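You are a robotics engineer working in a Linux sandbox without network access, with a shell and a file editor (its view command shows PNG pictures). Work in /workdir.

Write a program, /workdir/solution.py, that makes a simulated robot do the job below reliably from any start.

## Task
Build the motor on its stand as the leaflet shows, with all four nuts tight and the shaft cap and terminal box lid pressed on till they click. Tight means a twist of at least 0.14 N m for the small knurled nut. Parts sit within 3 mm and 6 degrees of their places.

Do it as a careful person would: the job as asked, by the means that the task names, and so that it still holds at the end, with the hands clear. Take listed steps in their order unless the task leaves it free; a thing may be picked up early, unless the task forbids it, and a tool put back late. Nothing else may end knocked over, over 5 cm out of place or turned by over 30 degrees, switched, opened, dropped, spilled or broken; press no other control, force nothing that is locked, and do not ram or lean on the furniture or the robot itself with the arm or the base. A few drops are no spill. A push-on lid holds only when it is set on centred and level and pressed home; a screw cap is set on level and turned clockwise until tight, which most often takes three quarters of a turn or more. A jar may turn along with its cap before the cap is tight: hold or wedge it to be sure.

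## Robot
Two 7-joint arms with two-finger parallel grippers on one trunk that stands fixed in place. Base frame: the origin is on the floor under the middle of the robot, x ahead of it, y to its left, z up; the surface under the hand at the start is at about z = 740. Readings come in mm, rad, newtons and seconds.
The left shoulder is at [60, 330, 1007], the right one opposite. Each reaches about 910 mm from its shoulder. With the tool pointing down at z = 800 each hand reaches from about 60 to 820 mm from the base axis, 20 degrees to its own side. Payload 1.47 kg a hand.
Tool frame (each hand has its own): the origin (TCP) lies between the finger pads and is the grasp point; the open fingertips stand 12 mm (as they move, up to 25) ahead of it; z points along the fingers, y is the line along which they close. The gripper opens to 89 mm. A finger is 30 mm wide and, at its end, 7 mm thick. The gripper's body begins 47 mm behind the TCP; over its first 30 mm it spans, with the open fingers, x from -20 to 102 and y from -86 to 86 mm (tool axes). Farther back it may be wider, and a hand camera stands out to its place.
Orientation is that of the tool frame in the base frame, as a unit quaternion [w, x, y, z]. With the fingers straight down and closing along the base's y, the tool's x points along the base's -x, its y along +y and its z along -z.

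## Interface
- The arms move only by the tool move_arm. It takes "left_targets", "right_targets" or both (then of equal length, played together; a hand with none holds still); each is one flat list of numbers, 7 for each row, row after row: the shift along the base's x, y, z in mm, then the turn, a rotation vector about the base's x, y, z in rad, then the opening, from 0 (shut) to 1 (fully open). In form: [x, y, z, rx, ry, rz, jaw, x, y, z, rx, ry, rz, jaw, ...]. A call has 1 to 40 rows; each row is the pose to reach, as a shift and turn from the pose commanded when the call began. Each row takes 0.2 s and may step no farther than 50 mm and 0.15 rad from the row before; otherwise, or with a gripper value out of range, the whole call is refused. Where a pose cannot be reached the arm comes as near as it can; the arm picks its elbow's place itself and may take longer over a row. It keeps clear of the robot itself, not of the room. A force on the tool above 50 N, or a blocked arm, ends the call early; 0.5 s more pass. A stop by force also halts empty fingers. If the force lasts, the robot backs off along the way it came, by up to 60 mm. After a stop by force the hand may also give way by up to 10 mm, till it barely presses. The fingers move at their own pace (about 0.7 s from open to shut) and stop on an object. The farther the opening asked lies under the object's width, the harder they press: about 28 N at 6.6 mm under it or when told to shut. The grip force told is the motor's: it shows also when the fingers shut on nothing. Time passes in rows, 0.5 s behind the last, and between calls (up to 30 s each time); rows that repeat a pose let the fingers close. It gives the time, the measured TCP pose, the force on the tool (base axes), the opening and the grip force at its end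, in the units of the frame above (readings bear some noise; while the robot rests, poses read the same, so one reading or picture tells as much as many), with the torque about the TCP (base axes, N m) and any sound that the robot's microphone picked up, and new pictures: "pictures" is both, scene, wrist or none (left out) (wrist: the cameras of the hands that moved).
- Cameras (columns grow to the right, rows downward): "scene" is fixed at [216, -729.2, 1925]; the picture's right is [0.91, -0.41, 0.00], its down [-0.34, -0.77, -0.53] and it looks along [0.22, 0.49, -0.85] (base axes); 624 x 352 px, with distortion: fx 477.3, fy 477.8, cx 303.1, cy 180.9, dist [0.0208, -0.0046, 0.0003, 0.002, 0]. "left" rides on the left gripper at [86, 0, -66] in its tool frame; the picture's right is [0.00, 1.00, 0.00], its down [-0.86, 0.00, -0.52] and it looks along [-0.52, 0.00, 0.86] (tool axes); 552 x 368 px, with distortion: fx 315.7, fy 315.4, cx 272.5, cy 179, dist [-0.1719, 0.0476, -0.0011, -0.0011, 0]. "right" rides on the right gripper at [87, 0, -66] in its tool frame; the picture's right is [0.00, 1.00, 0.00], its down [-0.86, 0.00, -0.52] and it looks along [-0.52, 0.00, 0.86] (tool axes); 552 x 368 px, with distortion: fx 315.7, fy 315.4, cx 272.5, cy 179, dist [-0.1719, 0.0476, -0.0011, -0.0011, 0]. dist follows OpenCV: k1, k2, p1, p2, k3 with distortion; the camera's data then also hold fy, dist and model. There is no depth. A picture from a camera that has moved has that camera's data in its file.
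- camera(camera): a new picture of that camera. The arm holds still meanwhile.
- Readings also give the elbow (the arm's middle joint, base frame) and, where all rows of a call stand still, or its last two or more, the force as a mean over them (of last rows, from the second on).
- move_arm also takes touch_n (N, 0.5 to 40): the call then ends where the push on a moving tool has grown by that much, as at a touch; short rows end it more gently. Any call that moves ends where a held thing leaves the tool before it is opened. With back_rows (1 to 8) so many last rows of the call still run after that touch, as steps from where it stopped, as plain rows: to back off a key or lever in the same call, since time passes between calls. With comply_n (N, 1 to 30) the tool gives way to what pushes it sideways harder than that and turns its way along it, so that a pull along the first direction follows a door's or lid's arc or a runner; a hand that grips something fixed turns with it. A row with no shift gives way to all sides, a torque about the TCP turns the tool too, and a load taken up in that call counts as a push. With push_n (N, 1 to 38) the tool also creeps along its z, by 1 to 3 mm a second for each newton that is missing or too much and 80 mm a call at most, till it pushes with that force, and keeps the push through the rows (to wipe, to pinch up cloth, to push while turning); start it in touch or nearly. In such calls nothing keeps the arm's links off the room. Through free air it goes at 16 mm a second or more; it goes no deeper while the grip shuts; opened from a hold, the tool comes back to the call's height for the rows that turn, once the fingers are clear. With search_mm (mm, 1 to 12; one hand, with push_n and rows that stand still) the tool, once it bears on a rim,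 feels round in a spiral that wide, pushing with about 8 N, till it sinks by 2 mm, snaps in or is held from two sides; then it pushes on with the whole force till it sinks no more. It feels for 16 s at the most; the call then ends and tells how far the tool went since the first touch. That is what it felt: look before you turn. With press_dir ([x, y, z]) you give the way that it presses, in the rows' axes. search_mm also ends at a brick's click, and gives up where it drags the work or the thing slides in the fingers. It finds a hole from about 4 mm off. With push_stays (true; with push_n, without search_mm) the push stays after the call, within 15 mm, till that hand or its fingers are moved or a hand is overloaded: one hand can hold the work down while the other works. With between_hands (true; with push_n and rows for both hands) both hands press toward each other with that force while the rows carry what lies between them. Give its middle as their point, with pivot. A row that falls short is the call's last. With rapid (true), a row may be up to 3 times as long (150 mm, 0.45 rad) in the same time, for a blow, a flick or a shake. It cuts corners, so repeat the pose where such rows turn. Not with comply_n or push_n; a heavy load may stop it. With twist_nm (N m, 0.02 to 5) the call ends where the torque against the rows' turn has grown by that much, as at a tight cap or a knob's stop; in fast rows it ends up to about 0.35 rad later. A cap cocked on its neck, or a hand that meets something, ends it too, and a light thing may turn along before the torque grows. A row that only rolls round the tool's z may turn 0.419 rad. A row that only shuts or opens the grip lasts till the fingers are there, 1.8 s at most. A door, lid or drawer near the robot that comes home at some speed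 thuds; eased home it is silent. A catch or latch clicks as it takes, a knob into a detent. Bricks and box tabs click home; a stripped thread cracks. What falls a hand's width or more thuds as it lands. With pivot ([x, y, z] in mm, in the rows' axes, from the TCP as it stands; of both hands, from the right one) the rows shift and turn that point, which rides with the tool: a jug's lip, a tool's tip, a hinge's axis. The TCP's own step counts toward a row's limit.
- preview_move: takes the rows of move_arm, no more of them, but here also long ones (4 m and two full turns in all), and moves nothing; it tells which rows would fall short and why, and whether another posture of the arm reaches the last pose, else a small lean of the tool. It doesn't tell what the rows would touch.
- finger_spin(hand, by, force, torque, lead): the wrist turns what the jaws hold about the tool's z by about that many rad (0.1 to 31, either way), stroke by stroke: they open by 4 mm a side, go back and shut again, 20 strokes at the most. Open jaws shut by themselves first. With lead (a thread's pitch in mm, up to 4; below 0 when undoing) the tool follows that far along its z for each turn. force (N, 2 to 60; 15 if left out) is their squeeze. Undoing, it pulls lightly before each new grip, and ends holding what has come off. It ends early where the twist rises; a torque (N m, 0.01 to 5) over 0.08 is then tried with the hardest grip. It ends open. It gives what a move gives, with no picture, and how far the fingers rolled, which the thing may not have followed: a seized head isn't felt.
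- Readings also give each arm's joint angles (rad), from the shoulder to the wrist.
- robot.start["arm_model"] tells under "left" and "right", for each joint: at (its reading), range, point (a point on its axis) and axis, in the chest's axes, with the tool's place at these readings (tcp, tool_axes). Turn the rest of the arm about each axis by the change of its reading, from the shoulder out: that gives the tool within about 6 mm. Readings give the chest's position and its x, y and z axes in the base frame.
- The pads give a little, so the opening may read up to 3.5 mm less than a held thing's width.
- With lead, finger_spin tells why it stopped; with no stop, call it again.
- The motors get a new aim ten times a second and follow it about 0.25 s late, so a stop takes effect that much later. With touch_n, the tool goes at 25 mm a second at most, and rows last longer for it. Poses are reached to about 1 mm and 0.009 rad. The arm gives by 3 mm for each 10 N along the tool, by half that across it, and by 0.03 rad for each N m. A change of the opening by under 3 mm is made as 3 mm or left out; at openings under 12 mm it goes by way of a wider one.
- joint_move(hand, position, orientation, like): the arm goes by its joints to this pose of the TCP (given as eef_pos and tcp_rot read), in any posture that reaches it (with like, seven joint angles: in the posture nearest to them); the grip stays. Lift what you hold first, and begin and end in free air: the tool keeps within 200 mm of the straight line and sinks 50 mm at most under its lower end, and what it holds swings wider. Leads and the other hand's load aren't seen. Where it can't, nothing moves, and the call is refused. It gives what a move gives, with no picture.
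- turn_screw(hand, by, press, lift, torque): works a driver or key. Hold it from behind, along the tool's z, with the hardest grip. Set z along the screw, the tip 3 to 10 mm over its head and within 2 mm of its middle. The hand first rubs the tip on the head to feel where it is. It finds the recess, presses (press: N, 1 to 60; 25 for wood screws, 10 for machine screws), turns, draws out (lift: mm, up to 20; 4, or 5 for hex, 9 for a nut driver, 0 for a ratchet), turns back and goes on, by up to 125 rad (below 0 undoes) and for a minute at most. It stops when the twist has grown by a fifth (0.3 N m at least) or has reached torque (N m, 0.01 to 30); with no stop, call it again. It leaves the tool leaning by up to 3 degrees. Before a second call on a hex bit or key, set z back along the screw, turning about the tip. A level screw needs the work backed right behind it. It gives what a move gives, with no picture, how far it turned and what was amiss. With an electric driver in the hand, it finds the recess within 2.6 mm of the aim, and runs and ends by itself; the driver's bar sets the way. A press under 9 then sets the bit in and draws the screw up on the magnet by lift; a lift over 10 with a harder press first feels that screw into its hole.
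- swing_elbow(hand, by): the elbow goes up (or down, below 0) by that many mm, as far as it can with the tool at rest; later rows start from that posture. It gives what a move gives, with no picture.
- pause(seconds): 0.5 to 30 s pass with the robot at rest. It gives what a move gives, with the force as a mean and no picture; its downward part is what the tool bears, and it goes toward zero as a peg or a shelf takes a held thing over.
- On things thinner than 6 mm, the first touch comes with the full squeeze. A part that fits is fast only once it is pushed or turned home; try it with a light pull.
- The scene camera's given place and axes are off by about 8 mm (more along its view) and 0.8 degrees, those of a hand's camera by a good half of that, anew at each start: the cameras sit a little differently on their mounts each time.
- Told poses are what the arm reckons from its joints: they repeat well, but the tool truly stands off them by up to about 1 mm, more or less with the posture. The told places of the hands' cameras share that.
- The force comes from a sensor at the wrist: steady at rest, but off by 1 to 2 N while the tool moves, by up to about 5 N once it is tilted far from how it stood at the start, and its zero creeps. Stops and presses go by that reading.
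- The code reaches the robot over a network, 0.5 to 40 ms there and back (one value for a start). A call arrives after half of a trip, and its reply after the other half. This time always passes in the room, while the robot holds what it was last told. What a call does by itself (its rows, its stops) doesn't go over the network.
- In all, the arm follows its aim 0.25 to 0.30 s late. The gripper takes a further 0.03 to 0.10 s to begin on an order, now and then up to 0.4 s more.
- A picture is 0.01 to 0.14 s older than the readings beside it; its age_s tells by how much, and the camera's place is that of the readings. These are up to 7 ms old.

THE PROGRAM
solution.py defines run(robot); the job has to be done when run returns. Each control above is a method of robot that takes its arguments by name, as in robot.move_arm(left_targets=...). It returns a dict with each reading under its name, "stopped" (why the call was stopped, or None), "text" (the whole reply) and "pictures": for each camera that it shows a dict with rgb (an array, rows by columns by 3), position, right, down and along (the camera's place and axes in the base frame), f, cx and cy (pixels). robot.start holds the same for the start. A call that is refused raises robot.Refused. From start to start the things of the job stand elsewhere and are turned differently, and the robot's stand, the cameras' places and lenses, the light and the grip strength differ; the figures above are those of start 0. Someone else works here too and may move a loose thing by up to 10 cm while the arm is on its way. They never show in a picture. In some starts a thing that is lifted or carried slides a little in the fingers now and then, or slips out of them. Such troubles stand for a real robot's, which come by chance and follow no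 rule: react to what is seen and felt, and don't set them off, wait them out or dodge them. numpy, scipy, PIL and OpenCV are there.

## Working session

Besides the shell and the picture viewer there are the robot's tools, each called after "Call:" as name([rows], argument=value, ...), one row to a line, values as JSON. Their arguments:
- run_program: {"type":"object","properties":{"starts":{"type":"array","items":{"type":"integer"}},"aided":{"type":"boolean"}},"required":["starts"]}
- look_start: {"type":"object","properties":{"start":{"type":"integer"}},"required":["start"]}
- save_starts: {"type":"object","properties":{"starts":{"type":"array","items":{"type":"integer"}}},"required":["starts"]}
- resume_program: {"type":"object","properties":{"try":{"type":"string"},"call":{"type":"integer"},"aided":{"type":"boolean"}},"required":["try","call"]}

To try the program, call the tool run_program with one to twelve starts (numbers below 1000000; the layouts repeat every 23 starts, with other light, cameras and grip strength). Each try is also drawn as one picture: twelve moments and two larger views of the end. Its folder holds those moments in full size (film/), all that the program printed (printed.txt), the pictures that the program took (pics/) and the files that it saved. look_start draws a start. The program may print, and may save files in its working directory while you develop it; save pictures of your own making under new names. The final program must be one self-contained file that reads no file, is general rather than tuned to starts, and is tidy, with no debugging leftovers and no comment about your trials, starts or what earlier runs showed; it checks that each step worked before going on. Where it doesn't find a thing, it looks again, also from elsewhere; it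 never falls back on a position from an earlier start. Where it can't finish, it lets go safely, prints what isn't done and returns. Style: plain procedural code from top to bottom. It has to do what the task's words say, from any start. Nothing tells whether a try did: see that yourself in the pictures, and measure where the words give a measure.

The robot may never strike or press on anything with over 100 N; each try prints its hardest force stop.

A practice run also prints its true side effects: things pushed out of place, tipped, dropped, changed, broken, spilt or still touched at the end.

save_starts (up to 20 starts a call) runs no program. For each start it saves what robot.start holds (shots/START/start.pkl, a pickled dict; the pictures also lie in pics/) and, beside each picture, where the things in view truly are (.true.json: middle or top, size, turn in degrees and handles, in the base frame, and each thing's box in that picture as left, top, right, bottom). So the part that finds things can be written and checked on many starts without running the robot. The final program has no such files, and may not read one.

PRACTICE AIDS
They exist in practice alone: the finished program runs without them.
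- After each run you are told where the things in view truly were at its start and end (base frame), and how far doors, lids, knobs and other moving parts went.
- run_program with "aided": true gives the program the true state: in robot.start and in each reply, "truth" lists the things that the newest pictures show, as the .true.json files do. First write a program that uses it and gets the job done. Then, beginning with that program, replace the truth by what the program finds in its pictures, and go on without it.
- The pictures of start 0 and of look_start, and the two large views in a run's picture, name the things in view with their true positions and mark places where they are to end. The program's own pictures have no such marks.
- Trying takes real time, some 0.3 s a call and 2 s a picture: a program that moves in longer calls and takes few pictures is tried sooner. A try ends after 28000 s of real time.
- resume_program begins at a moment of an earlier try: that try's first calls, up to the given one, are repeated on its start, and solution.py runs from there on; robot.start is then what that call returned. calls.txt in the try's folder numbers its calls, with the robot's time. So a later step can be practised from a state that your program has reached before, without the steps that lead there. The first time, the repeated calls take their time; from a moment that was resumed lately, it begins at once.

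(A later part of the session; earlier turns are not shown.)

```bash
cd /workdir; ls; wc -l src/*.py; cat src/00_head.py src/10_geometry.py src/20_models.py src/30_motion.py
```

```text
__pycache__
pics
runs
shots
solution.py
src
start0
tmp
   13 src/00_head.py
  119 src/10_geometry.py
   75 src/20_models.py
  199 src/30_motion.py
  182 src/40_vision.py
  170 src/50_finding.py
  141 src/60_survey.py
  106 src/70_planning.py
  222 src/80_handling.py
   57 src/90_job.py
   90 src/dev.py
 1374 total
"""Builds the fan motor on its stand in the order of the leaflet.

The hand cameras find the parts and are calibrated on the stand. Each part is measured
where it lies, again in the fingers, set in by touch, and checked before the next one.
Lengths are in mm and angles in degrees; a part's frame has its origin under its middle.
"""
from collections import namedtuple

import cv2
import numpy as np
from scipy import ndimage
from scipy.spatial.transform import Rotation

# ---------------------------------------------------------------- geometry

def unit(v):
    return v / (np.linalg.norm(v, axis=-1, keepdims=True) + 1e-12)


def turn(vector):
    return Rotation.from_rotvec(vector).as_matrix()


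def turn_vector(R):
    return Rotation.from_matrix(R).as_rotvec()


def rz(degrees):
    return turn([0, 0, np.radians(degrees)])


def heading(v):
    return np.degrees(np.arctan2(v[1], v[0]))


def wrap(angle, period=360.0):
    return (angle + period / 2) % period - period / 2


def lean_of(R):
    """Angle between a frame's z and the vertical, in degrees."""
    return np.degrees(np.arccos(np.clip(R[2, 2], -1, 1)))


def tool_axes(yaw, pitch):
    """Fingers down at pitch 0; a positive pitch swings them away from the camera's side."""
    return rz(yaw) @ turn([0, -np.radians(pitch), 0]) @ np.diag([-1.0, 1.0, -1.0])


def compose(a, b):
    """A pose is (place, axes). This is b, given in the frame a."""
    return a[0] + a[1] @ b[0], a[1] @ b[1]


def invert(a):
    return -a[1].T @ a[0], a[1].T


def upright(x, y, z, yaw=0.0):
    return np.array([x, y, z], float), rz(yaw)


def tube(inner, outer, low, high, edges="tbis", x=0.0, y=0.0):
    """Solid of a model. Edges that show: top, bottom, inner top, sides."""
    return "tube", edges, (x, y, inner, outer, low, high)


def box(x0, x1, y0, y1, low, high, edges="tbs"):
    return "box", edges, (x0, x1, y0, y1, low, high)


def outline(model, eye):
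    """Points and tangents along a model's edges, as seen from eye (model frame)."""
    points, tangents = [np.zeros((0, 3))], [np.zeros((0, 3))]

    def circle(x, y, r, z):
        a = np.linspace(0, 2 * np.pi, int(np.clip(4.5 * r, 20, 120)), endpoint=False)
        points.append(np.c_[x + r * np.cos(a), y + r * np.sin(a), z + 0 * a])
        tangents.append(np.c_[-np.sin(a), np.cos(a), 0 * a])

    def line(a, b):
        a, b = np.array(a), np.array(b)
        length = np.linalg.norm(b - a)
        end = min(2 / length, 0.33)
        t = np.linspace(end, 1 - end, int(np.clip(length / 1.6, 2, 70)))[:, None]
        points.append(a + (b - a) * t)
        tangents.append((b - a) / length + 0 * t)

    for kind, edges, size in model:
        if kind == "tube":
            x, y, inner, outer, low, high = size
            for letter, r, z in (("t", outer, high), ("b", outer, low), ("i", inner, high)):
                if letter in edges and r > 0:
                    circle(x, y, r, z)
            if "s" in edges:
                toward = np.arctan2(eye[1] - y, eye[0] - x)
                side = np.arccos(min(1, outer / (np.hypot(eye[0] - x, eye[1] - y) + 1e-6)))
                for a in (toward - side, toward + side):
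                    at = x + outer * np.cos(a), y + outer * np.sin(a)
                    line((*at, low), (*at, high))
        else:
            x0, x1, y0, y1, low, high = size
            corners = (x0, y0), (x1, y0), (x1, y1), (x0, y1)
            for a, b in zip(corners, corners[1:] + corners[:1]):
                for letter, one, two in (("t", (*a, high), (*b, high)), ("b", (*a, low), (*b, low)),
                                         ("s", (*a, low), (*a, high))):
                    if letter in edges:
                        line(one, two)
    return np.vstack(points), np.vstack(tangents)


def hidden(model, pose, points, eye, slack=0.15):
    """Which points a model at this pose hides from the eye (base frame)."""
    start = (points - pose[0]) @ pose[1]
    way = (eye - pose[0]) @ pose[1] - start
    way[abs(way) < 1e-9] = 1e-9
    hit = np.zeros(len(points), bool)
    for kind, _, size in model:
        if kind == "tube":
            x, y, inner, outer, low, high = size
            a, b = (low - 0.01 - start[:, 2]) / way[:, 2], (high - slack - start[:, 2]) / way[:, 2]
            enter, leave = np.maximum(np.minimum(a, b), 0), np.minimum(np.maximum(a, b), 1)
            q, d = start[:, :2] - (x, y), way[:, :2]
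            nearest = np.clip(-(q * d).sum(1) / (d * d).sum(1), enter, np.maximum(leave, enter))
            r = [np.linalg.norm(q + d * t[:, None], axis=1) for t in (nearest, enter, leave)]
            hit |= (leave > enter) & (r[0] < outer - slack) & ((np.maximum(r[1], r[2]) > inner + slack) | (inner == 0))
        else:
            a, b = (np.add(size[0::2], slack) - start) / way, (np.subtract(size[1::2], slack) - start) / way
            hit |= np.maximum(np.minimum(a, b).max(1), 0) < np.minimum(np.maximum(a, b).min(1), 1)
    return hit


# ---------------------------------------------------------------- the things of the job

TABLE = 740.0
STUDS = [(32.1, 32.1), (-32.1, -32.1), (32.1, -32.1), (-32.1, 32.1)]
CUP_X, BOX_X = -69.25, 78.3

MODEL = {
    "stand": [box(-100, 100, -65, 65, 0, 11, "t"), box(-94.3, 104.2, -46.1, 46.1, 40.4, 48, "tb"),
              tube(15.15, 20, 48, 58, "ti"), tube(36.5, 41.05, 48, 64.1, "ti"),
              tube(15.25, 18.35, 48, 71.4, x=CUP_X), box(56, 100.6, -22.3, 22.3, 48, 76.2),
              box(57.8, 98.8, -20.5, 20.5, 76.1, 76.2, "t")]
             + [tube(0, 8, 48, 64.1, "t", x, y) for x, y in STUDS]
             + [tube(0, 2.7, 64.1, 117, "s", x, y) for x, y in STUDS],
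    "washer": [tube(9.5, 14.4, 0, 2, "ti")],
    "washer rest": [box(-30, 30, -24, 24, -18, -10, "t"), box(-6.8, 6.8, -20, 20, -10, 0, "t")],
    "bearing": [tube(4.95, 15, 0, 8.9, "ti"), tube(7.7, 12.6, 8.89, 8.9, "ti")],
    "stator": [tube(22.5, 41.2, 12.3, 32.2, "tbs"), tube(23.8, 34.9, 32.2, 40, "ti"), tube(25, 33.5, 40, 43, ""),
               tube(25, 34, 0, 12.3, "")] + [tube(3.5, 9.05, 12.3, 32.2, "tbis", x, y) for x, y in STUDS],
    "rotor": [tube(0, 5, 0, 41, ""), tube(0, 21.4, 41, 67.3, "tbs"), tube(0, 6.85, 67.3, 76, "s"),
              tube(0, 4.9, 76, 106, "s"), tube(0, 4.05, 106, 145, "s")],
    "rotor holder": [tube(0, 56, -9, 41, "")],
    "spacer": [tube(5.55, 8.4, 0, 8, "tis")],
    "shield": [tube(0, 40.9, 0, 25, "tbs"), tube(5.5, 19.25, 25, 35.3)]
              + [tube(3.45, 9, 0, 24.8, "tbis", x, y) for x, y in STUDS],
    "nut": [tube(3, 10.3, 10.3, 21), tube(0, 5.35, 0, 10.3, "")],
    "seal": [tube(5, 10.35, 0, 8)],
    "fan": [tube(0, 39.5, 0, 3, "t"), tube(4, 10.9, 3, 24.2, "tis")],
    "cap": [tube(0, 9, 0, 13.3, "tbs"), tube(0, 7.4, 13.3, 15, "t")],
    "lid": [box(-22.6, 22.6, -22.6, 22.6, 6, 15.5), box(-20, 20, -20, 20, 0, 6, "")],
    "capacitor": [tube(0, 15.1, 0, 55.2, "tbs"), tube(0, 15.1, 36.2, 46, "tb"), tube(0, 7, 55.2, 63, "")],
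}

# What a part lies on, if not on the table, and how high its foot is there.
SUPPORT = {"washer": ("washer rest", 18.0), "rotor": ("rotor holder", 9.0)}
SQUARE = ("stator", "shield", "lid")

# radius, height: its size. width, tips: the fingers' gap on it and their tips' height over its foot.
# squeeze: how far the fingers close under that gap. pitch: the most that the hand may slant when setting it in.
Part = namedtuple("Part", "radius height width tips squeeze pitch")
PARTS = {
    "stator": Part(50, 43, 82.0, 15.0, 15, 0),
    "shield": Part(50, 35, 38.5, 27.0, 15, 0),
    "rotor": Part(45, 146, 8.0, 115.0, 15, 20),
    "fan": Part(40, 24, 21.8, 14.0, 15, 0),
    "washer": Part(30, 2, 28.8, -1.0, 15, 10),
    "lid": Part(28, 16, 45.2, 7.5, 15, 10),
    "bearing": Part(15, 9, 30.0, 4.0, 15, 0),
    "capacitor": Part(15, 63, 30.2, 42.0, 15, 10),
    "nut": Part(10, 21, 20.6, 12.0, 15, 0),
    "cap": Part(9, 15, 18.0, 3.0, 15, 0),
    "seal": Part(10, 8, 20.7, 1.5, 4, 0),
    "spacer": Part(8, 8, 16.8, 1.5, 15, 0),
}

# The leaflet's steps. x, y, seat: where the part's foot ends, in the stand's frame. hover: the foot's
# height for lining up. caught: its height once it is surely in. push: in N. yaws: of the hand against the stand.
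Step = namedtuple("Step", "kind x y seat hover caught push yaws")
QUARTERS, ANY = range(0, 360, 90), range(0, 360, 15)
STEPS = [
    Step("washer", 0, 0, 48, 70, 63, 4, QUARTERS),
    Step("bearing", 0, 0, 50, 70, 56.5, 5, QUARTERS),
    Step("stator", 0, 0, 52, 122, 55, 8, (0, 180)),
    Step("rotor", 0, 0, 17, 103, 32, 8, ANY),
    Step("spacer", 0, 0, 97, 174, 103, 5, ANY),
    Step("bearing", 0, 0, 105, 174, 109, 6, ANY),
    Step("shield", 0, 0, 84, 170, 86.5, 10, QUARTERS),
    *[Step("nut", x, y, 107.5, 127, 116.3, 4, ()) for x, y in STUDS],
    Step("seal", 0, 0, 119.3, 174, 121, 8, ANY),
    Step("fan", 0, 0, 130, 172, 133, 10, ANY),
    Step("cap", 0, 0, 154.5, 173, 158, 8, ANY),
    Step("lid", BOX_X, 0, 70, 88, 74.5, 8, (180,)),
    Step("capacitor", CUP_X, 0, 48, 83, 54, 8, (-15, 0, 15)),
]


# ---------------------------------------------------------------- moving the hands

FULL_GAP = 88.8
REACH = 636.0
CARRY = 190.0
SIDE = {"left": 1, "right": -1}
CAMERA_PLACE = np.array([86.45, 0.0, -66.3])
CAMERA_AXES = Rotation.from_matrix([[0, -0.856, -0.517], [1, 0, 0], [0, -0.517, 0.856]]).as_matrix()

state = {}
hands = {}


class Trouble(Exception):
    """A step didn't work out."""


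def tip_reach(gap):
    """How far the fingertips stand ahead of the TCP: they swing on 55 mm links."""
    return np.sqrt(55.0 ** 2 - (gap / 2 - 9.0) ** 2) - 30.0


def shoulder(name):
    return np.array([60.0, 330.0 * SIDE[name], 1007.0])


def bearing(name, place):
    return heading(place - shoulder(name))


def wrist_yaw(name, place, yaw):
    """The same heading, counted so that the arm's last joint stays in its range."""
    middle = bearing(name, place) + 184 * SIDE[name]
    return middle + wrap(yaw - middle)


def stretch(name, place, yaw, pitch):
    """How far from the shoulder this pose puts the wrist."""
    along = tool_axes(yaw, pitch)[:, 2]
    way = place - 247 * along - shoulder(name)
    return np.linalg.norm(way - 76 * unit(way - (way @ along) * along))


def strain(name, place, yaw, pitch):
    """0 for a pose that the arm takes with ease; grows as it is too far, too far across, or too much turned."""
    turned = abs(yaw - bearing(name, place) - 184 * SIDE[name])
    return (max(0, stretch(name, place, yaw, pitch) - REACH) + max(0, -SIDE[name] * place[1] - 240)
            + max(0, turned - 162) / 3)


def within_reach(name, place, yaw, pitch):
    """The place, drawn in toward the shoulder as far as the arm's reach asks."""
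    inward = unit((shoulder(name) - place) * (1, 1, 0))
    for _ in range(3):
        place = place + inward * max(0, stretch(name, place, yaw, pitch) - REACH - 4)
    return place


def read(reply):
    """Takes over a reply's readings. The told aim is kept unless the hand has left it."""
    state["clicked"] = state.get("clicked") or "snap" in reply["text"] or "click" in reply["text"]
    for name, hand in hands.items():
        if name + "_eef_pos" not in reply:
            continue
        w, x, y, z = reply[name + "_tcp_rot"]
        hand["R"] = Rotation.from_quat([x, y, z, w]).as_matrix()
        hand["told"] = np.array(reply[name + "_eef_pos"], float)
        hand["p"] = hand["told"] + hand["offset"]
        hand["gap"] = reply[name + "_finger_gap"]
        hand["force"] = np.array(reply[name + "_force"], float)
        hand["joints"] = np.array(reply[name + "_joint angles"], float)
        if np.linalg.norm(turn_vector(hand["R"] @ hand["aim"].T)) > 0.014:
            hand["aim"] = hand["R"]
            rough = bearing(name, hand["p"]) + SIDE[name] * (180 + np.degrees(hand["joints"][6]))
            hand["yaw"] = rough + wrap(heading(-hand["R"][:, 0]) - rough)
            hand["pitch"] = np.degrees(np.arcsin(-hand["R"][2, 0]))
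    return reply


def call(control, **arguments):
    return read(getattr(state["robot"], control)(**arguments))


def move(name, way=(), gap=None, step=40.0, rest=0, **options):
    """Moves through the poses (place, yaw, pitch) of way; rest rows stand still at the end."""
    hand = hands[name]
    if gap is not None:
        hand["jaw"] = float(np.clip(gap / FULL_GAP, 0, 1))
    poses, last = [], np.r_[hand["p"], hand["yaw"], hand["pitch"]]
    for place, yaw, pitch in way:
        goal = np.r_[hand["p"] + np.round(place - hand["p"]), yaw, pitch]
        count = max(np.linalg.norm((goal - last)[:3]) / step, np.linalg.norm((goal - last)[3:]) / 7.5, 1)
        poses += list(np.linspace(last, goal, int(np.ceil(count)) + 1)[1:])
        last = goal
    poses += [last] * (rest if way else max(rest, 1))
    origin = hand["p"]
    while poses:
        count = min(40, sum(abs(pose[3] - hand["yaw"]) + abs(pose[4] - hand["pitch"]) < 170 for pose in poses[:40]))
        batch, poses = poses[:count], poses[count:]
        rows = [np.r_[pose[:3] - origin, turn_vector(tool_axes(*pose[3:]) @ hand["aim"].T) * bool(way), hand["jaw"]]
                for pose in batch]
        origin = batch[-1][:3]
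        if way:
            hand.update(yaw=batch[-1][3], pitch=batch[-1][4], aim=tool_axes(*batch[-1][3:]))
        reply = call("move_arm", **{name + "_targets": np.concatenate(rows).tolist()}, **options)
        if reply["stopped"] or np.linalg.norm(hand["p"] - origin) > 25:
            break
    return reply


def shift(name, by, **options):
    hand = hands[name]
    return move(name, [(hand["p"] + by, hand["yaw"], hand["pitch"])], **options)


def roll(name, angle, before=None, after=None, **options):
    """Turns the hand about its own axis, with the fingers set to a gap before and after."""
    hand = hands[name]
    rows = []
    if before is not None:
        hand["jaw"] = before / FULL_GAP
        rows.append([0.0] * 6 + [hand["jaw"]])
    for part in np.linspace(0, angle, int(np.ceil(abs(angle) / 23.5)) + 1)[1:]:
        rows.append([0.0] * 3 + turn_vector(rz(part)).tolist() + [hand["jaw"]])
    if after is not None:
        hand["jaw"] = after / FULL_GAP
        rows.append(rows[-1][:6] + [hand["jaw"]])
    hand.update(yaw=hand["yaw"] + angle, aim=rz(angle) @ hand["aim"])
    return call("move_arm", **{name + "_targets": sum(rows, [])}, **options)


def held_pose(name):
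    hand = hands[name]
    return compose((hand["p"], hand["R"]), hand["held"])


def check_hold(name, reply):
    """Notices a part that has left the fingers."""
    hand = hands[name]
    if hand["held"] and ("left the" in (reply["stopped"] or "") or reply[name + "_gripper_force"] < 1.5
                         or hand["gap"] < PARTS[hand["kind"]].width - 5):
        state["fallen"] = dict(kind=hand["kind"], pose=held_pose(name))
        hand["held"] = None
        raise Trouble("the %s slipped out of the fingers" % hand["kind"])


def travel(name, place, yaw, pitch, gap=None):
    """Goes to a pose; unless it is close by, over the top of all that stands on the table."""
    hand = hands[name]
    corners = [np.r_[p, y - bearing(name, p), q] for p, y, q in ((hand["p"], hand["yaw"], hand["pitch"]), (place, yaw, pitch))]
    if np.linalg.norm((place - hand["p"])[:2]) > 16 or abs(yaw - hand["yaw"]) + abs(pitch - hand["pitch"]) > 12:
        height = TABLE + CARRY + (np.linalg.norm(hand["held"][0]) if hand["held"] else 25)
        corners[1:1] = [np.r_[corner[:2], max(corner[2], height), corner[3:]] for corner in corners]
    way = []
    for a, b in zip(corners, corners[1:]):
        for pose in np.linspace(a, b, int(np.ceil(np.linalg.norm((b - a)[:3]) / 36)) + 1)[1:]:
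            turned = pose[3] + bearing(name, pose[:3])
            way.append((within_reach(name, pose[:3], turned, pose[4]), turned, pose[4]))
    reply = move(name, way[:-1] + [(place, yaw, pitch)], gap, step=45, rest=1)
    check_hold(name, reply)
    if reply["stopped"] or np.linalg.norm(hand["p"] - place) > 8:
        raise Trouble("the %s hand didn't get to where it was sent" % name)


def settle(name, place, yaw, pitch):
    """Corrects the hand's pose until it is as near as the arm's steps allow."""
    for attempt in range(4):
        if attempt and abs(place - hands[name]["p"])[:2].max() < 0.55:
            break
        check_hold(name, move(name, [(place, yaw, pitch)], step=20, rest=1))


def rise(name, by):
    hand = hands[name]
    place = within_reach(name, hand["p"] + (0, 0, by), hand["yaw"], hand["pitch"])
    check_hold(name, move(name, [(place, hand["yaw"], hand["pitch"])], step=15, rest=1))


def park(name, anew=False):
    """Takes a hand to its side; anew also brings the arm back to its easy posture."""
    place, yaw = np.array([400.0, 420.0 * SIDE[name], 1060.0]), 50.0 * SIDE[name]
    if anew:
        x, y, z, w = Rotation.from_matrix(tool_axes(yaw, 0)).as_quat()
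        try:
            call("joint_move", hand=name, position=place.tolist(), orientation=[w, x, y, z],
                 like=[0.25, -0.3, 0, 2.1, 0, 1.3, -2.5])
        except state["robot"].Refused:
            pass
    if np.linalg.norm(hands[name]["p"] - place) > 15:
        travel(name, place, bearing(name, place) + np.clip(hands[name]["yaw"] - bearing(name, hands[name]["p"]), -320, 320), 0)


def make_room(name):
    """Parks the other hand."""
    for other in hands:
        if other != name:
            park(other)
```

```bash
cd /workdir; cat src/40_vision.py src/50_finding.py
```

```text
# ---------------------------------------------------------------- pictures and model fitting

def make_view(picture, name):
    """A picture with its camera; a hand camera's view also holds the pose of the tool."""
    axes = Rotation.from_matrix(np.transpose([picture[key] for key in ("right", "down", "along")])).as_matrix()
    view = dict(name=name, told=(np.array(picture["position"], float), axes), rgb=picture["rgb"],
                image=cv2.GaussianBlur(picture["rgb"].astype(np.float32), (0, 0), 0.6),
                lens=np.array([picture["f"], picture.get("fy", picture["f"]), picture["cx"], picture["cy"]]),
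                dist=np.array(picture.get("dist", np.zeros(5)), float))
    if name in hands:
        hand = hands[name]
        view.update(tool=compose(view["told"], invert((CAMERA_PLACE, CAMERA_AXES))), gap=hand["gap"])
        hand["offset"] = view["tool"][0] - hand["told"]
        hand["p"] = view["tool"][0]
    return view


def snap(name):
    return make_view(state["robot"].camera(camera=name)["pictures"][name], name)


def camera_of(view):
    if view["name"] not in hands:
        return view["told"]
    return compose(view["told"], hands[view["name"]]["mount"])


def project(view, points):
    """Pixels of points; those out of sight get far-off pixels."""
    place, axes = camera_of(view)
    c = (points - place) @ axes
    depth = np.maximum(c[..., 2], 1e-3)
    x, y = c[..., 0] / depth, c[..., 1] / depth
    r = np.minimum(x * x + y * y, 2.0)
    k1, k2, p1, p2, k3 = view["dist"]
    g = 1 + r * (k1 + r * (k2 + r * k3))
    xy = np.stack([x * g + 2 * p1 * x * y + p2 * (r + 2 * x * x), y * g + p1 * (r + 2 * y * y) + 2 * p2 * x * y], -1)
    return np.clip(xy * view["lens"][:2] + view["lens"][2:], -3000, 3000)


def in_picture(view, pixels, border=3):
    height, width = view["rgb"].shape[:2]
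    return ((pixels >= border) & (pixels < (width - border - 1, height - border - 1))).all(-1)


def sample(image, pixels):
    grid = pixels.reshape(len(pixels), -1, 2).astype(np.float32)
    found = cv2.remap(image, grid, None, cv2.INTER_LINEAR, borderMode=cv2.BORDER_REPLICATE)
    return found.reshape(pixels.shape[:-1] + image.shape[2:])


def finger_model(gap, margin=0.0):
    tip, inner = tip_reach(gap), gap / 2 - margin
    solids = []
    for width, low, high in ((7, -70, tip), (15, -70, tip - 17), (32, -70, tip - 38)):
        for a, b in ((inner, inner + width + 2 * margin), (-inner - width - 2 * margin, -inner)):
            solids.append(box(-16 - margin, 16 + margin, a, b, low, high + margin, ""))
    return solids


def edges_in(view, model, pose, others=()):
    """The model's edge points that the view shows, with their pixels and picture normals."""
    eye = camera_of(view)[0]
    points, tangents = outline(model, (eye - pose[0]) @ pose[1])
    points, tangents = points @ pose[1].T + pose[0], tangents @ pose[1].T
    pixels = project(view, points)
    shown = in_picture(view, pixels) & ~hidden(model, pose, points, eye)
    for other, other_pose in others:
        shown &= ~hidden(other, other_pose, points, eye)
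    if "tool" in view:
        shown &= ~hidden(finger_model(view["gap"], 1.2), view["tool"], points, eye)
    along = unit(project(view, points[shown] + 0.1 * tangents[shown]) - pixels[shown])
    return points[shown], pixels[shown], along[:, ::-1] * (1, -1)


def grid(*ranges):
    """All combinations of the given values, one per row."""
    return np.stack(np.meshgrid(*ranges, indexing="ij"), -1).reshape(-1, len(ranges)).astype(float)


def search(view, model, pose, moves, frame=np.eye(3), pivot=0.0, others=(), blur=1.0):
    """Tries shifts and turns (mm, degrees, in frame) of a model; gives the pose that meets most edges."""
    points, _, normals = edges_in(view, model, pose, others)
    if len(points) < 12:
        return pose
    every = len(points) // 300 + 1
    centre, normals = pose[0] + pivot * pose[1][:, 2], normals[::every]
    shifts, turns = moves[:, :3] @ frame.T, turn(np.radians(moves[:, 3:]) @ frame.T)
    pixels = project(view, (points[::every] - centre) @ turns.transpose(0, 2, 1) + (centre + shifts)[:, None])
    smooth = cv2.GaussianBlur(view["image"], (0, 0), blur)
    change = sum(sample(np.gradient(smooth, axis=1 - k), pixels) * normals[:, k, None] for k in (0, 1))
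    change = np.linalg.norm(change, axis=2)
    best = (change / (change + 4)).mean(1).argmax()
    return centre + shifts[best] + turns[best] @ (pose[0] - centre), turns[best] @ pose[1]


def edge_profiles(view, pixels, normals, reach):
    """Colour change along each normal, in half pixels from -reach to reach."""
    steps = np.arange(-reach - 0.5, reach + 0.51, 0.5)
    line = pixels[:, None] + normals[:, None] * steps[:, None]
    side = 0.8 * (normals[:, ::-1] * (1, -1))[:, None]
    colours = (sample(view["image"], line + side) + sample(view["image"], line - side)) / 2
    return steps[1:-1], np.linalg.norm(colours[:, 2:] - colours[:, :-2], axis=2)


def match_edges(view, points, pixels, normals, reach):
    """For each edge point: how far off the picture's edge lies, its weight, and pixels per mm."""
    steps, change = edge_profiles(view, pixels, normals, reach + 0.5)
    peak = (change[:, 1:-1] >= change[:, :-2]) & (change[:, 1:-1] > change[:, 2:])
    merit = np.sqrt(change[:, 1:-1]) * peak * np.exp(-(steps[1:-1] / reach) ** 2)
    best, row = merit.argmax(1) + 1, np.arange(len(points))
    a, b, c = change[row, best - 1], change[row, best], change[row, best + 1]
    off = steps[best] + np.clip(0.25 * (a - c) / np.minimum(a - 2 * b + c, -1e-6), -0.25, 0.25)
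    weight = np.clip((b - 2.5) / 10, 0, 1) * (merit.max(1) > 0)
    slope = np.stack([((project(view, points + 0.1 * e) - pixels) * normals).sum(1) * 10 for e in np.eye(3)], 1)
    return off, weight, slope


def robust_step(jacobian, off, weight, reach, drift):
    """Least squares with outliers weighted down; each unknown has a prior of 1 about -drift."""
    step = np.zeros(jacobian.shape[1])
    for _ in range(8):
        w = weight / (1 + ((off - jacobian @ step) / (reach / 4)) ** 2)
        step = np.linalg.solve(jacobian.T @ (jacobian * w[:, None]) + 2 * np.eye(len(step)),
                               jacobian.T @ (w * off) - 2 * drift)
    return step


def fit(views, model, pose, spread, others=(), frame=np.eye(3), pivot=0.0, reaches=(4, 3, 2, 2, 1.5)):
    """Moves a model onto the edges in the views. spread: how far it may be off, in mm along and
    degrees about the axes of frame. Gives the pose and the share of its edges that were found."""
    spread = np.r_[spread[:3], np.radians(spread[3:])]
    drift, share = np.zeros(6), 0.0
    for reach in reaches:
        centre = pose[0] + pivot * pose[1][:, 2]
        rows = []
        for view in views:
            points, pixels, normals = edges_in(view, model, pose, others)
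            if len(points):
                off, weight, slope = match_edges(view, points, pixels, normals, reach)
                rows.append(np.c_[slope @ frame, np.cross(points - centre, slope) @ frame, off, weight])
        if sum(map(len, rows)) < 12:
            return pose, 0.0
        rows = np.vstack(rows)
        step = robust_step(rows[:, :6] * spread, rows[:, 6], rows[:, 7], reach, drift)
        drift += step
        share = np.mean(rows[:, 7] * (abs(rows[:, 6] - rows[:, :6] @ (step * spread)) < 0.8))
        R = turn(frame @ (step * spread)[3:])
        pose = centre + R @ (pose[0] - centre) + frame @ (step * spread)[:3], R @ pose[1]
    return pose, share


def calibrate(name, views, stand, stand_spread):
    """Fits how a hand's camera sits on its mount, and the stand's pose with it."""
    hand = hands[name]
    spread = np.r_[5, 5, 5, np.radians([0.6, 0.6, 0.6]), stand_spread, stand_spread, 0.05, np.radians(stand_spread / 2)]
    drift = np.r_[hand["mount"][0], turn_vector(hand["mount"][1]), 0, 0, 0, 0] / spread
    for reach in (20, 8, 4, 3, 2, 2, 1.5):
        rows = []
        for view in views:
            eye, axes = camera_of(view)
            points, pixels, normals = edges_in(view, MODEL["stand"], stand)
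            if len(points) < 12:
                continue
            off, weight, slope = match_edges(view, points, pixels, normals, min(reach, 4))
            if reach > 4:
                steps = np.linspace(-reach, reach, 21)
                moves = grid(steps, steps, [0], [0], [0], np.linspace(-reach, reach, 5) / 5)
                seen = compose(search(view, MODEL["stand"], stand, moves, blur=reach / 12), invert(stand))
                off = ((project(view, points @ seen[1].T + seen[0]) - pixels) * normals).sum(1)
                weight = np.ones(len(off))
            rows.append(np.c_[-slope @ view["told"][1], -np.cross(points - eye, slope) @ axes, slope,
                              np.cross(points - stand[0], slope)[:, 2], off, weight])
        rows = np.vstack(rows)
        step = robust_step(rows[:, :10] * spread, rows[:, 10], rows[:, 11], reach, drift)
        drift += step
        step *= spread
        hand["mount"] = hand["mount"][0] + step[:3], hand["mount"][1] @ turn(step[3:6])
        stand = stand[0] + step[6:9], turn([0, 0, step[9]]) @ stand[1]
    return stand, np.mean(rows[:, 11] * (abs(rows[:, 10]) < 0.8))


# ---------------------------------------------------------------- finding things by their colours

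# Ranges of log red/green, log blue/green and log green, each less that of the table.
COLOURS = {
    "table": ((-0.14, 0.12), (-0.11, 0.11), (-9, 9)),
    "blue": ((-0.5, 0.12), (0.17, 0.7), (-9, 9)),
    "red": ((0.58, 9), (-0.25, 0.14), (-9, 9)),
    "brass": ((0.2, 0.58), (-9, -0.27), (-9, 9)),
    "wood": ((0.36, 0.6), (-0.42, -0.15), (-9, 9)),
    "dark": ((0.14, 0.38), (-0.06, 0.18), (-9, 0.2)),
    "white": ((0.17, 0.36), (-0.08, 0.1), (0.15, 9)),
    "grey": ((0.16, 0.36), (-0.06, 0.16), (-9, 9)),
    "steel": ((0.0, 0.38), (-0.04, 0.34), (-9, 0.2)),
    "shade": ((-9, 9), (-9, 9), (-9, -0.25)),
}

# How a part shows from above: rings (colour, height over its foot, radii), and the radius outside which the table shows.
LOOKS = {
    "stator": ([("red", 42, 26, 33), ("no red", 42, 0, 18)], 54),
    "shield": ([("blue", 25, 10, 38)], 54),
    "rotor": ([("grey", 67, 9, 19), ("wood", 41, 30, 38)], 58),
    "fan": ([("white", 6, 0, 36)], 41),
    "washer": ([("steel", 2, 10.5, 13.5), ("wood", -8, 17, 23)], 40),
    "lid": ([("dark", 15.5, 0, 20)], 33),
    "bearing": ([("red", 9, 8.5, 12), ("no red", 9, 0, 4.5)], 16),
    "capacitor": ([("white", 55, 0, 13), ("blue", 41, 14, 17)], 17),
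    "nut": ([("brass", 21, 4.5, 9)], 12),
    "cap": ([("red", 15, 0, 7)], 11),
    "seal": ([("dark", 8, 6, 9.5)], 12),
    "spacer": ([("brass", 8, 6, 8), ("shade", 8, 0, 3)], 10),
}


def colour_map(view, colour):
    """How well each pixel has this colour, from 0 to 1."""
    if colour.startswith("no "):
        return 1 - colour_map(view, colour[3:])
    red, green, blue = cv2.split(np.log(cv2.GaussianBlur(view["image"], (0, 0), 0.6) + 12))
    tones = np.dstack([red - green, blue - green, green])
    hand = hands[view["name"]]
    if "table tone" not in hand:
        hand["table tone"] = np.median(tones[(red - green < -0.15) & (blue - green < 0.15)], axis=0)
    low, high = np.transpose(COLOURS[colour]) + hand["table tone"]
    return np.clip(0.5 + np.minimum(tones - low, high - tones) / (0.06, 0.06, 0.2), 0, 1).min(2).astype(np.float32)


def clear_of_fingers(view):
    """1 for the pixels in which no finger shows."""
    mask = np.ones(view["rgb"].shape[:2], np.float32)
    for _, _, size in finger_model(view["gap"], 3.0):
        corners = grid(size[0:2], size[2:4], (-35, size[5])) @ view["tool"][1].T + view["tool"][0]
        cv2.fillConvexPoly(mask, cv2.convexHull(project(view, corners).astype(np.int32)), 0)
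    return mask


def seen_at(view, image, points):
    """An image's values at points in the room, and whether the view shows each point."""
    pixels = project(view, points)
    return sample(image, pixels), in_picture(view, pixels) * sample(clear_of_fingers(view), pixels)


def plan_points(centre, half_sizes, step):
    """A level grid of points about centre, as rows by columns by 3."""
    x, y = (np.arange(-half, half + 0.1, step) for half in half_sizes)
    return (grid(x, y, [0]) + (centre[0], centre[1], TABLE)).reshape(len(x), len(y), 3)


def plan_of(views, colour, points):
    """How well the points have this colour, as a mean over the views; steep and near ones count more."""
    total, weights = 0.0, 1e-9
    for view in views:
        value, shown = seen_at(view, colour_map(view, colour), points)
        ray = camera_of(view)[0] - points
        weight = shown * 1e4 * ray[..., 2] ** 4 / np.sum(ray * ray, axis=-1) ** 3
        total, weights = total + weight * value, weights + weight
    return total / weights


def seen_free(views, points, margin=1):
    """How surely points lie in free air: some view shows the bare table behind them."""
    free = 0.0
    for view in views:
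        table = cv2.erode(colour_map(view, "table"), np.ones((2 * margin + 1,) * 2, np.uint8))
        value, shown = seen_at(view, table, points)
        free = np.maximum(free, value * shown)
    return free


def mean_under(plan, mask):
    return cv2.filter2D(plan.astype(np.float32), -1, mask.astype(np.float32) / mask.sum())


def find_stand(views):
    """The stand's rough pose and how well it shows: a blue plate with a dark box and cup on it."""
    points = plan_points((570, 0), (380, 380), 4.0)
    blue = plan_of(views, "blue", points + (0, 0, 55))
    around = plan_points((0, 0), (132, 132), 4.0)
    best = 0.0, None
    for yaw in range(0, 360, 4):
        x, y, _ = np.moveaxis(around @ rz(yaw), -1, 0)
        plate, rim = (abs(x - 5) < 99) & (abs(y) < 46), (abs(x - 5) < 115) & (abs(y) < 62)
        dark = (abs(x - BOX_X) < 23) & (abs(y) < 23) | (np.hypot(x - CUP_X, y) < 18)
        score = mean_under(blue, plate & ~dark) - mean_under(blue, rim & ~plate) / 2 - mean_under(blue, dark) / 3
        if score.max() > best[0]:
            best = score.max(), upright(*points.reshape(-1, 3)[score.argmax()], yaw)
    return best


def spots_of(views, kind, points, free):
    """The places among a level grid of points at which the views show such a part: (score, foot), best first.
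    free tells at which of the points the bare table shows."""
    rings, clear = LOOKS[kind]
    step = points[0, 1, 1] - points[0, 0, 1]
    size = step * np.ceil((clear + 6) / step)
    radius = np.linalg.norm(plan_points((0, 0), (size, size), step)[..., :2], axis=2)
    feet = points + (0, 0, SUPPORT.get(kind, (None, 0))[1])
    _, height, inner, outer = rings[0]
    score = mean_under(1 - seen_free(views, feet + (0, 0, height / 2)), (radius >= inner) & (radius <= outer))
    score *= mean_under(free, (radius > clear + 1) & (radius < clear + 6))
    for colour, height, inner, outer in rings:
        score *= mean_under(plan_of(views, colour, feet + (0, 0, height)), (radius >= inner) & (radius <= outer))
    peaks = (score > 0.05) & (score == ndimage.maximum_filter(score, int(2 * clear / step)))
    return sorted(zip(score[peaks], feet[peaks]), key=lambda spot: -spot[0])


def colour_share(view, kind, pose, others=()):
    """How well the view has the colour of a part's top at this pose, from 0 to 1."""
    colour, height, inner, outer = LOOKS[kind][0][0]
    angles = np.linspace(0, 2 * np.pi, 48)
    ring = np.c_[np.cos(angles), np.sin(angles), 0 * angles] * (0.3 * inner + 0.7 * outer) + (0, 0, height)
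    points = ring @ pose[1].T + pose[0]
    value, shown = seen_at(view, colour_map(view, colour), points)
    for model, place in others:
        shown = shown * ~hidden(model, place, points, camera_of(view)[0])
    return (value * shown).sum() / max(shown.sum(), 10)


def lying_model(kind, pose):
    """A loose part's model, with its support if it is on one."""
    raised = kind in SUPPORT and pose[0][2] > TABLE + 5
    return MODEL[kind] + (MODEL[SUPPORT[kind][0]] if raised else [])


def locate(view, kind, pose, within, any_yaw=False):
    """Fits a loose part up to within mm from pose. Gives its pose and how well it fits, from 0 to 1."""
    model = lying_model(kind, pose)
    period = 90 if kind in SQUARE else 180 if kind == "washer" else 0
    scale = view["lens"][0] / np.linalg.norm(camera_of(view)[0] - pose[0])
    results = []
    for start in range(0, period if period and any_yaw else 1, 30):
        found = pose[0], rz(start) @ pose[1]
        for size, angle in ((within, 15), (within / 5, 3)):
            steps, yaws = np.linspace(-size, size, 15), np.linspace(-angle, angle, 7) if period else [0]
            found = search(view, model, found, grid(steps, steps, [0], [0], [0], yaws), blur=max(0.7, scale * size / 14))
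        found, share = fit([view], model, found, (2, 2, 0, 0, 0, 2 * bool(period)), reaches=(3, 2, 1.5))
        results.append((found, share * (0.3 + 0.7 * colour_share(view, kind, found))))
    return max(results, key=lambda result: result[1])


def best_views(views, kind, foot):
    """The views that show most of a part at this place, and from nearest, first."""
    points = grid(*[(-PARTS[kind].radius - 8, 0, PARTS[kind].radius + 8)] * 2, [PARTS[kind].height / 2]) + foot

    def merit(view):
        ray = camera_of(view)[0] - foot
        return seen_at(view, view["image"], points)[1].mean() ** 3 * ray[2] / (ray @ ray)

    return sorted(views, key=merit, reverse=True)
```

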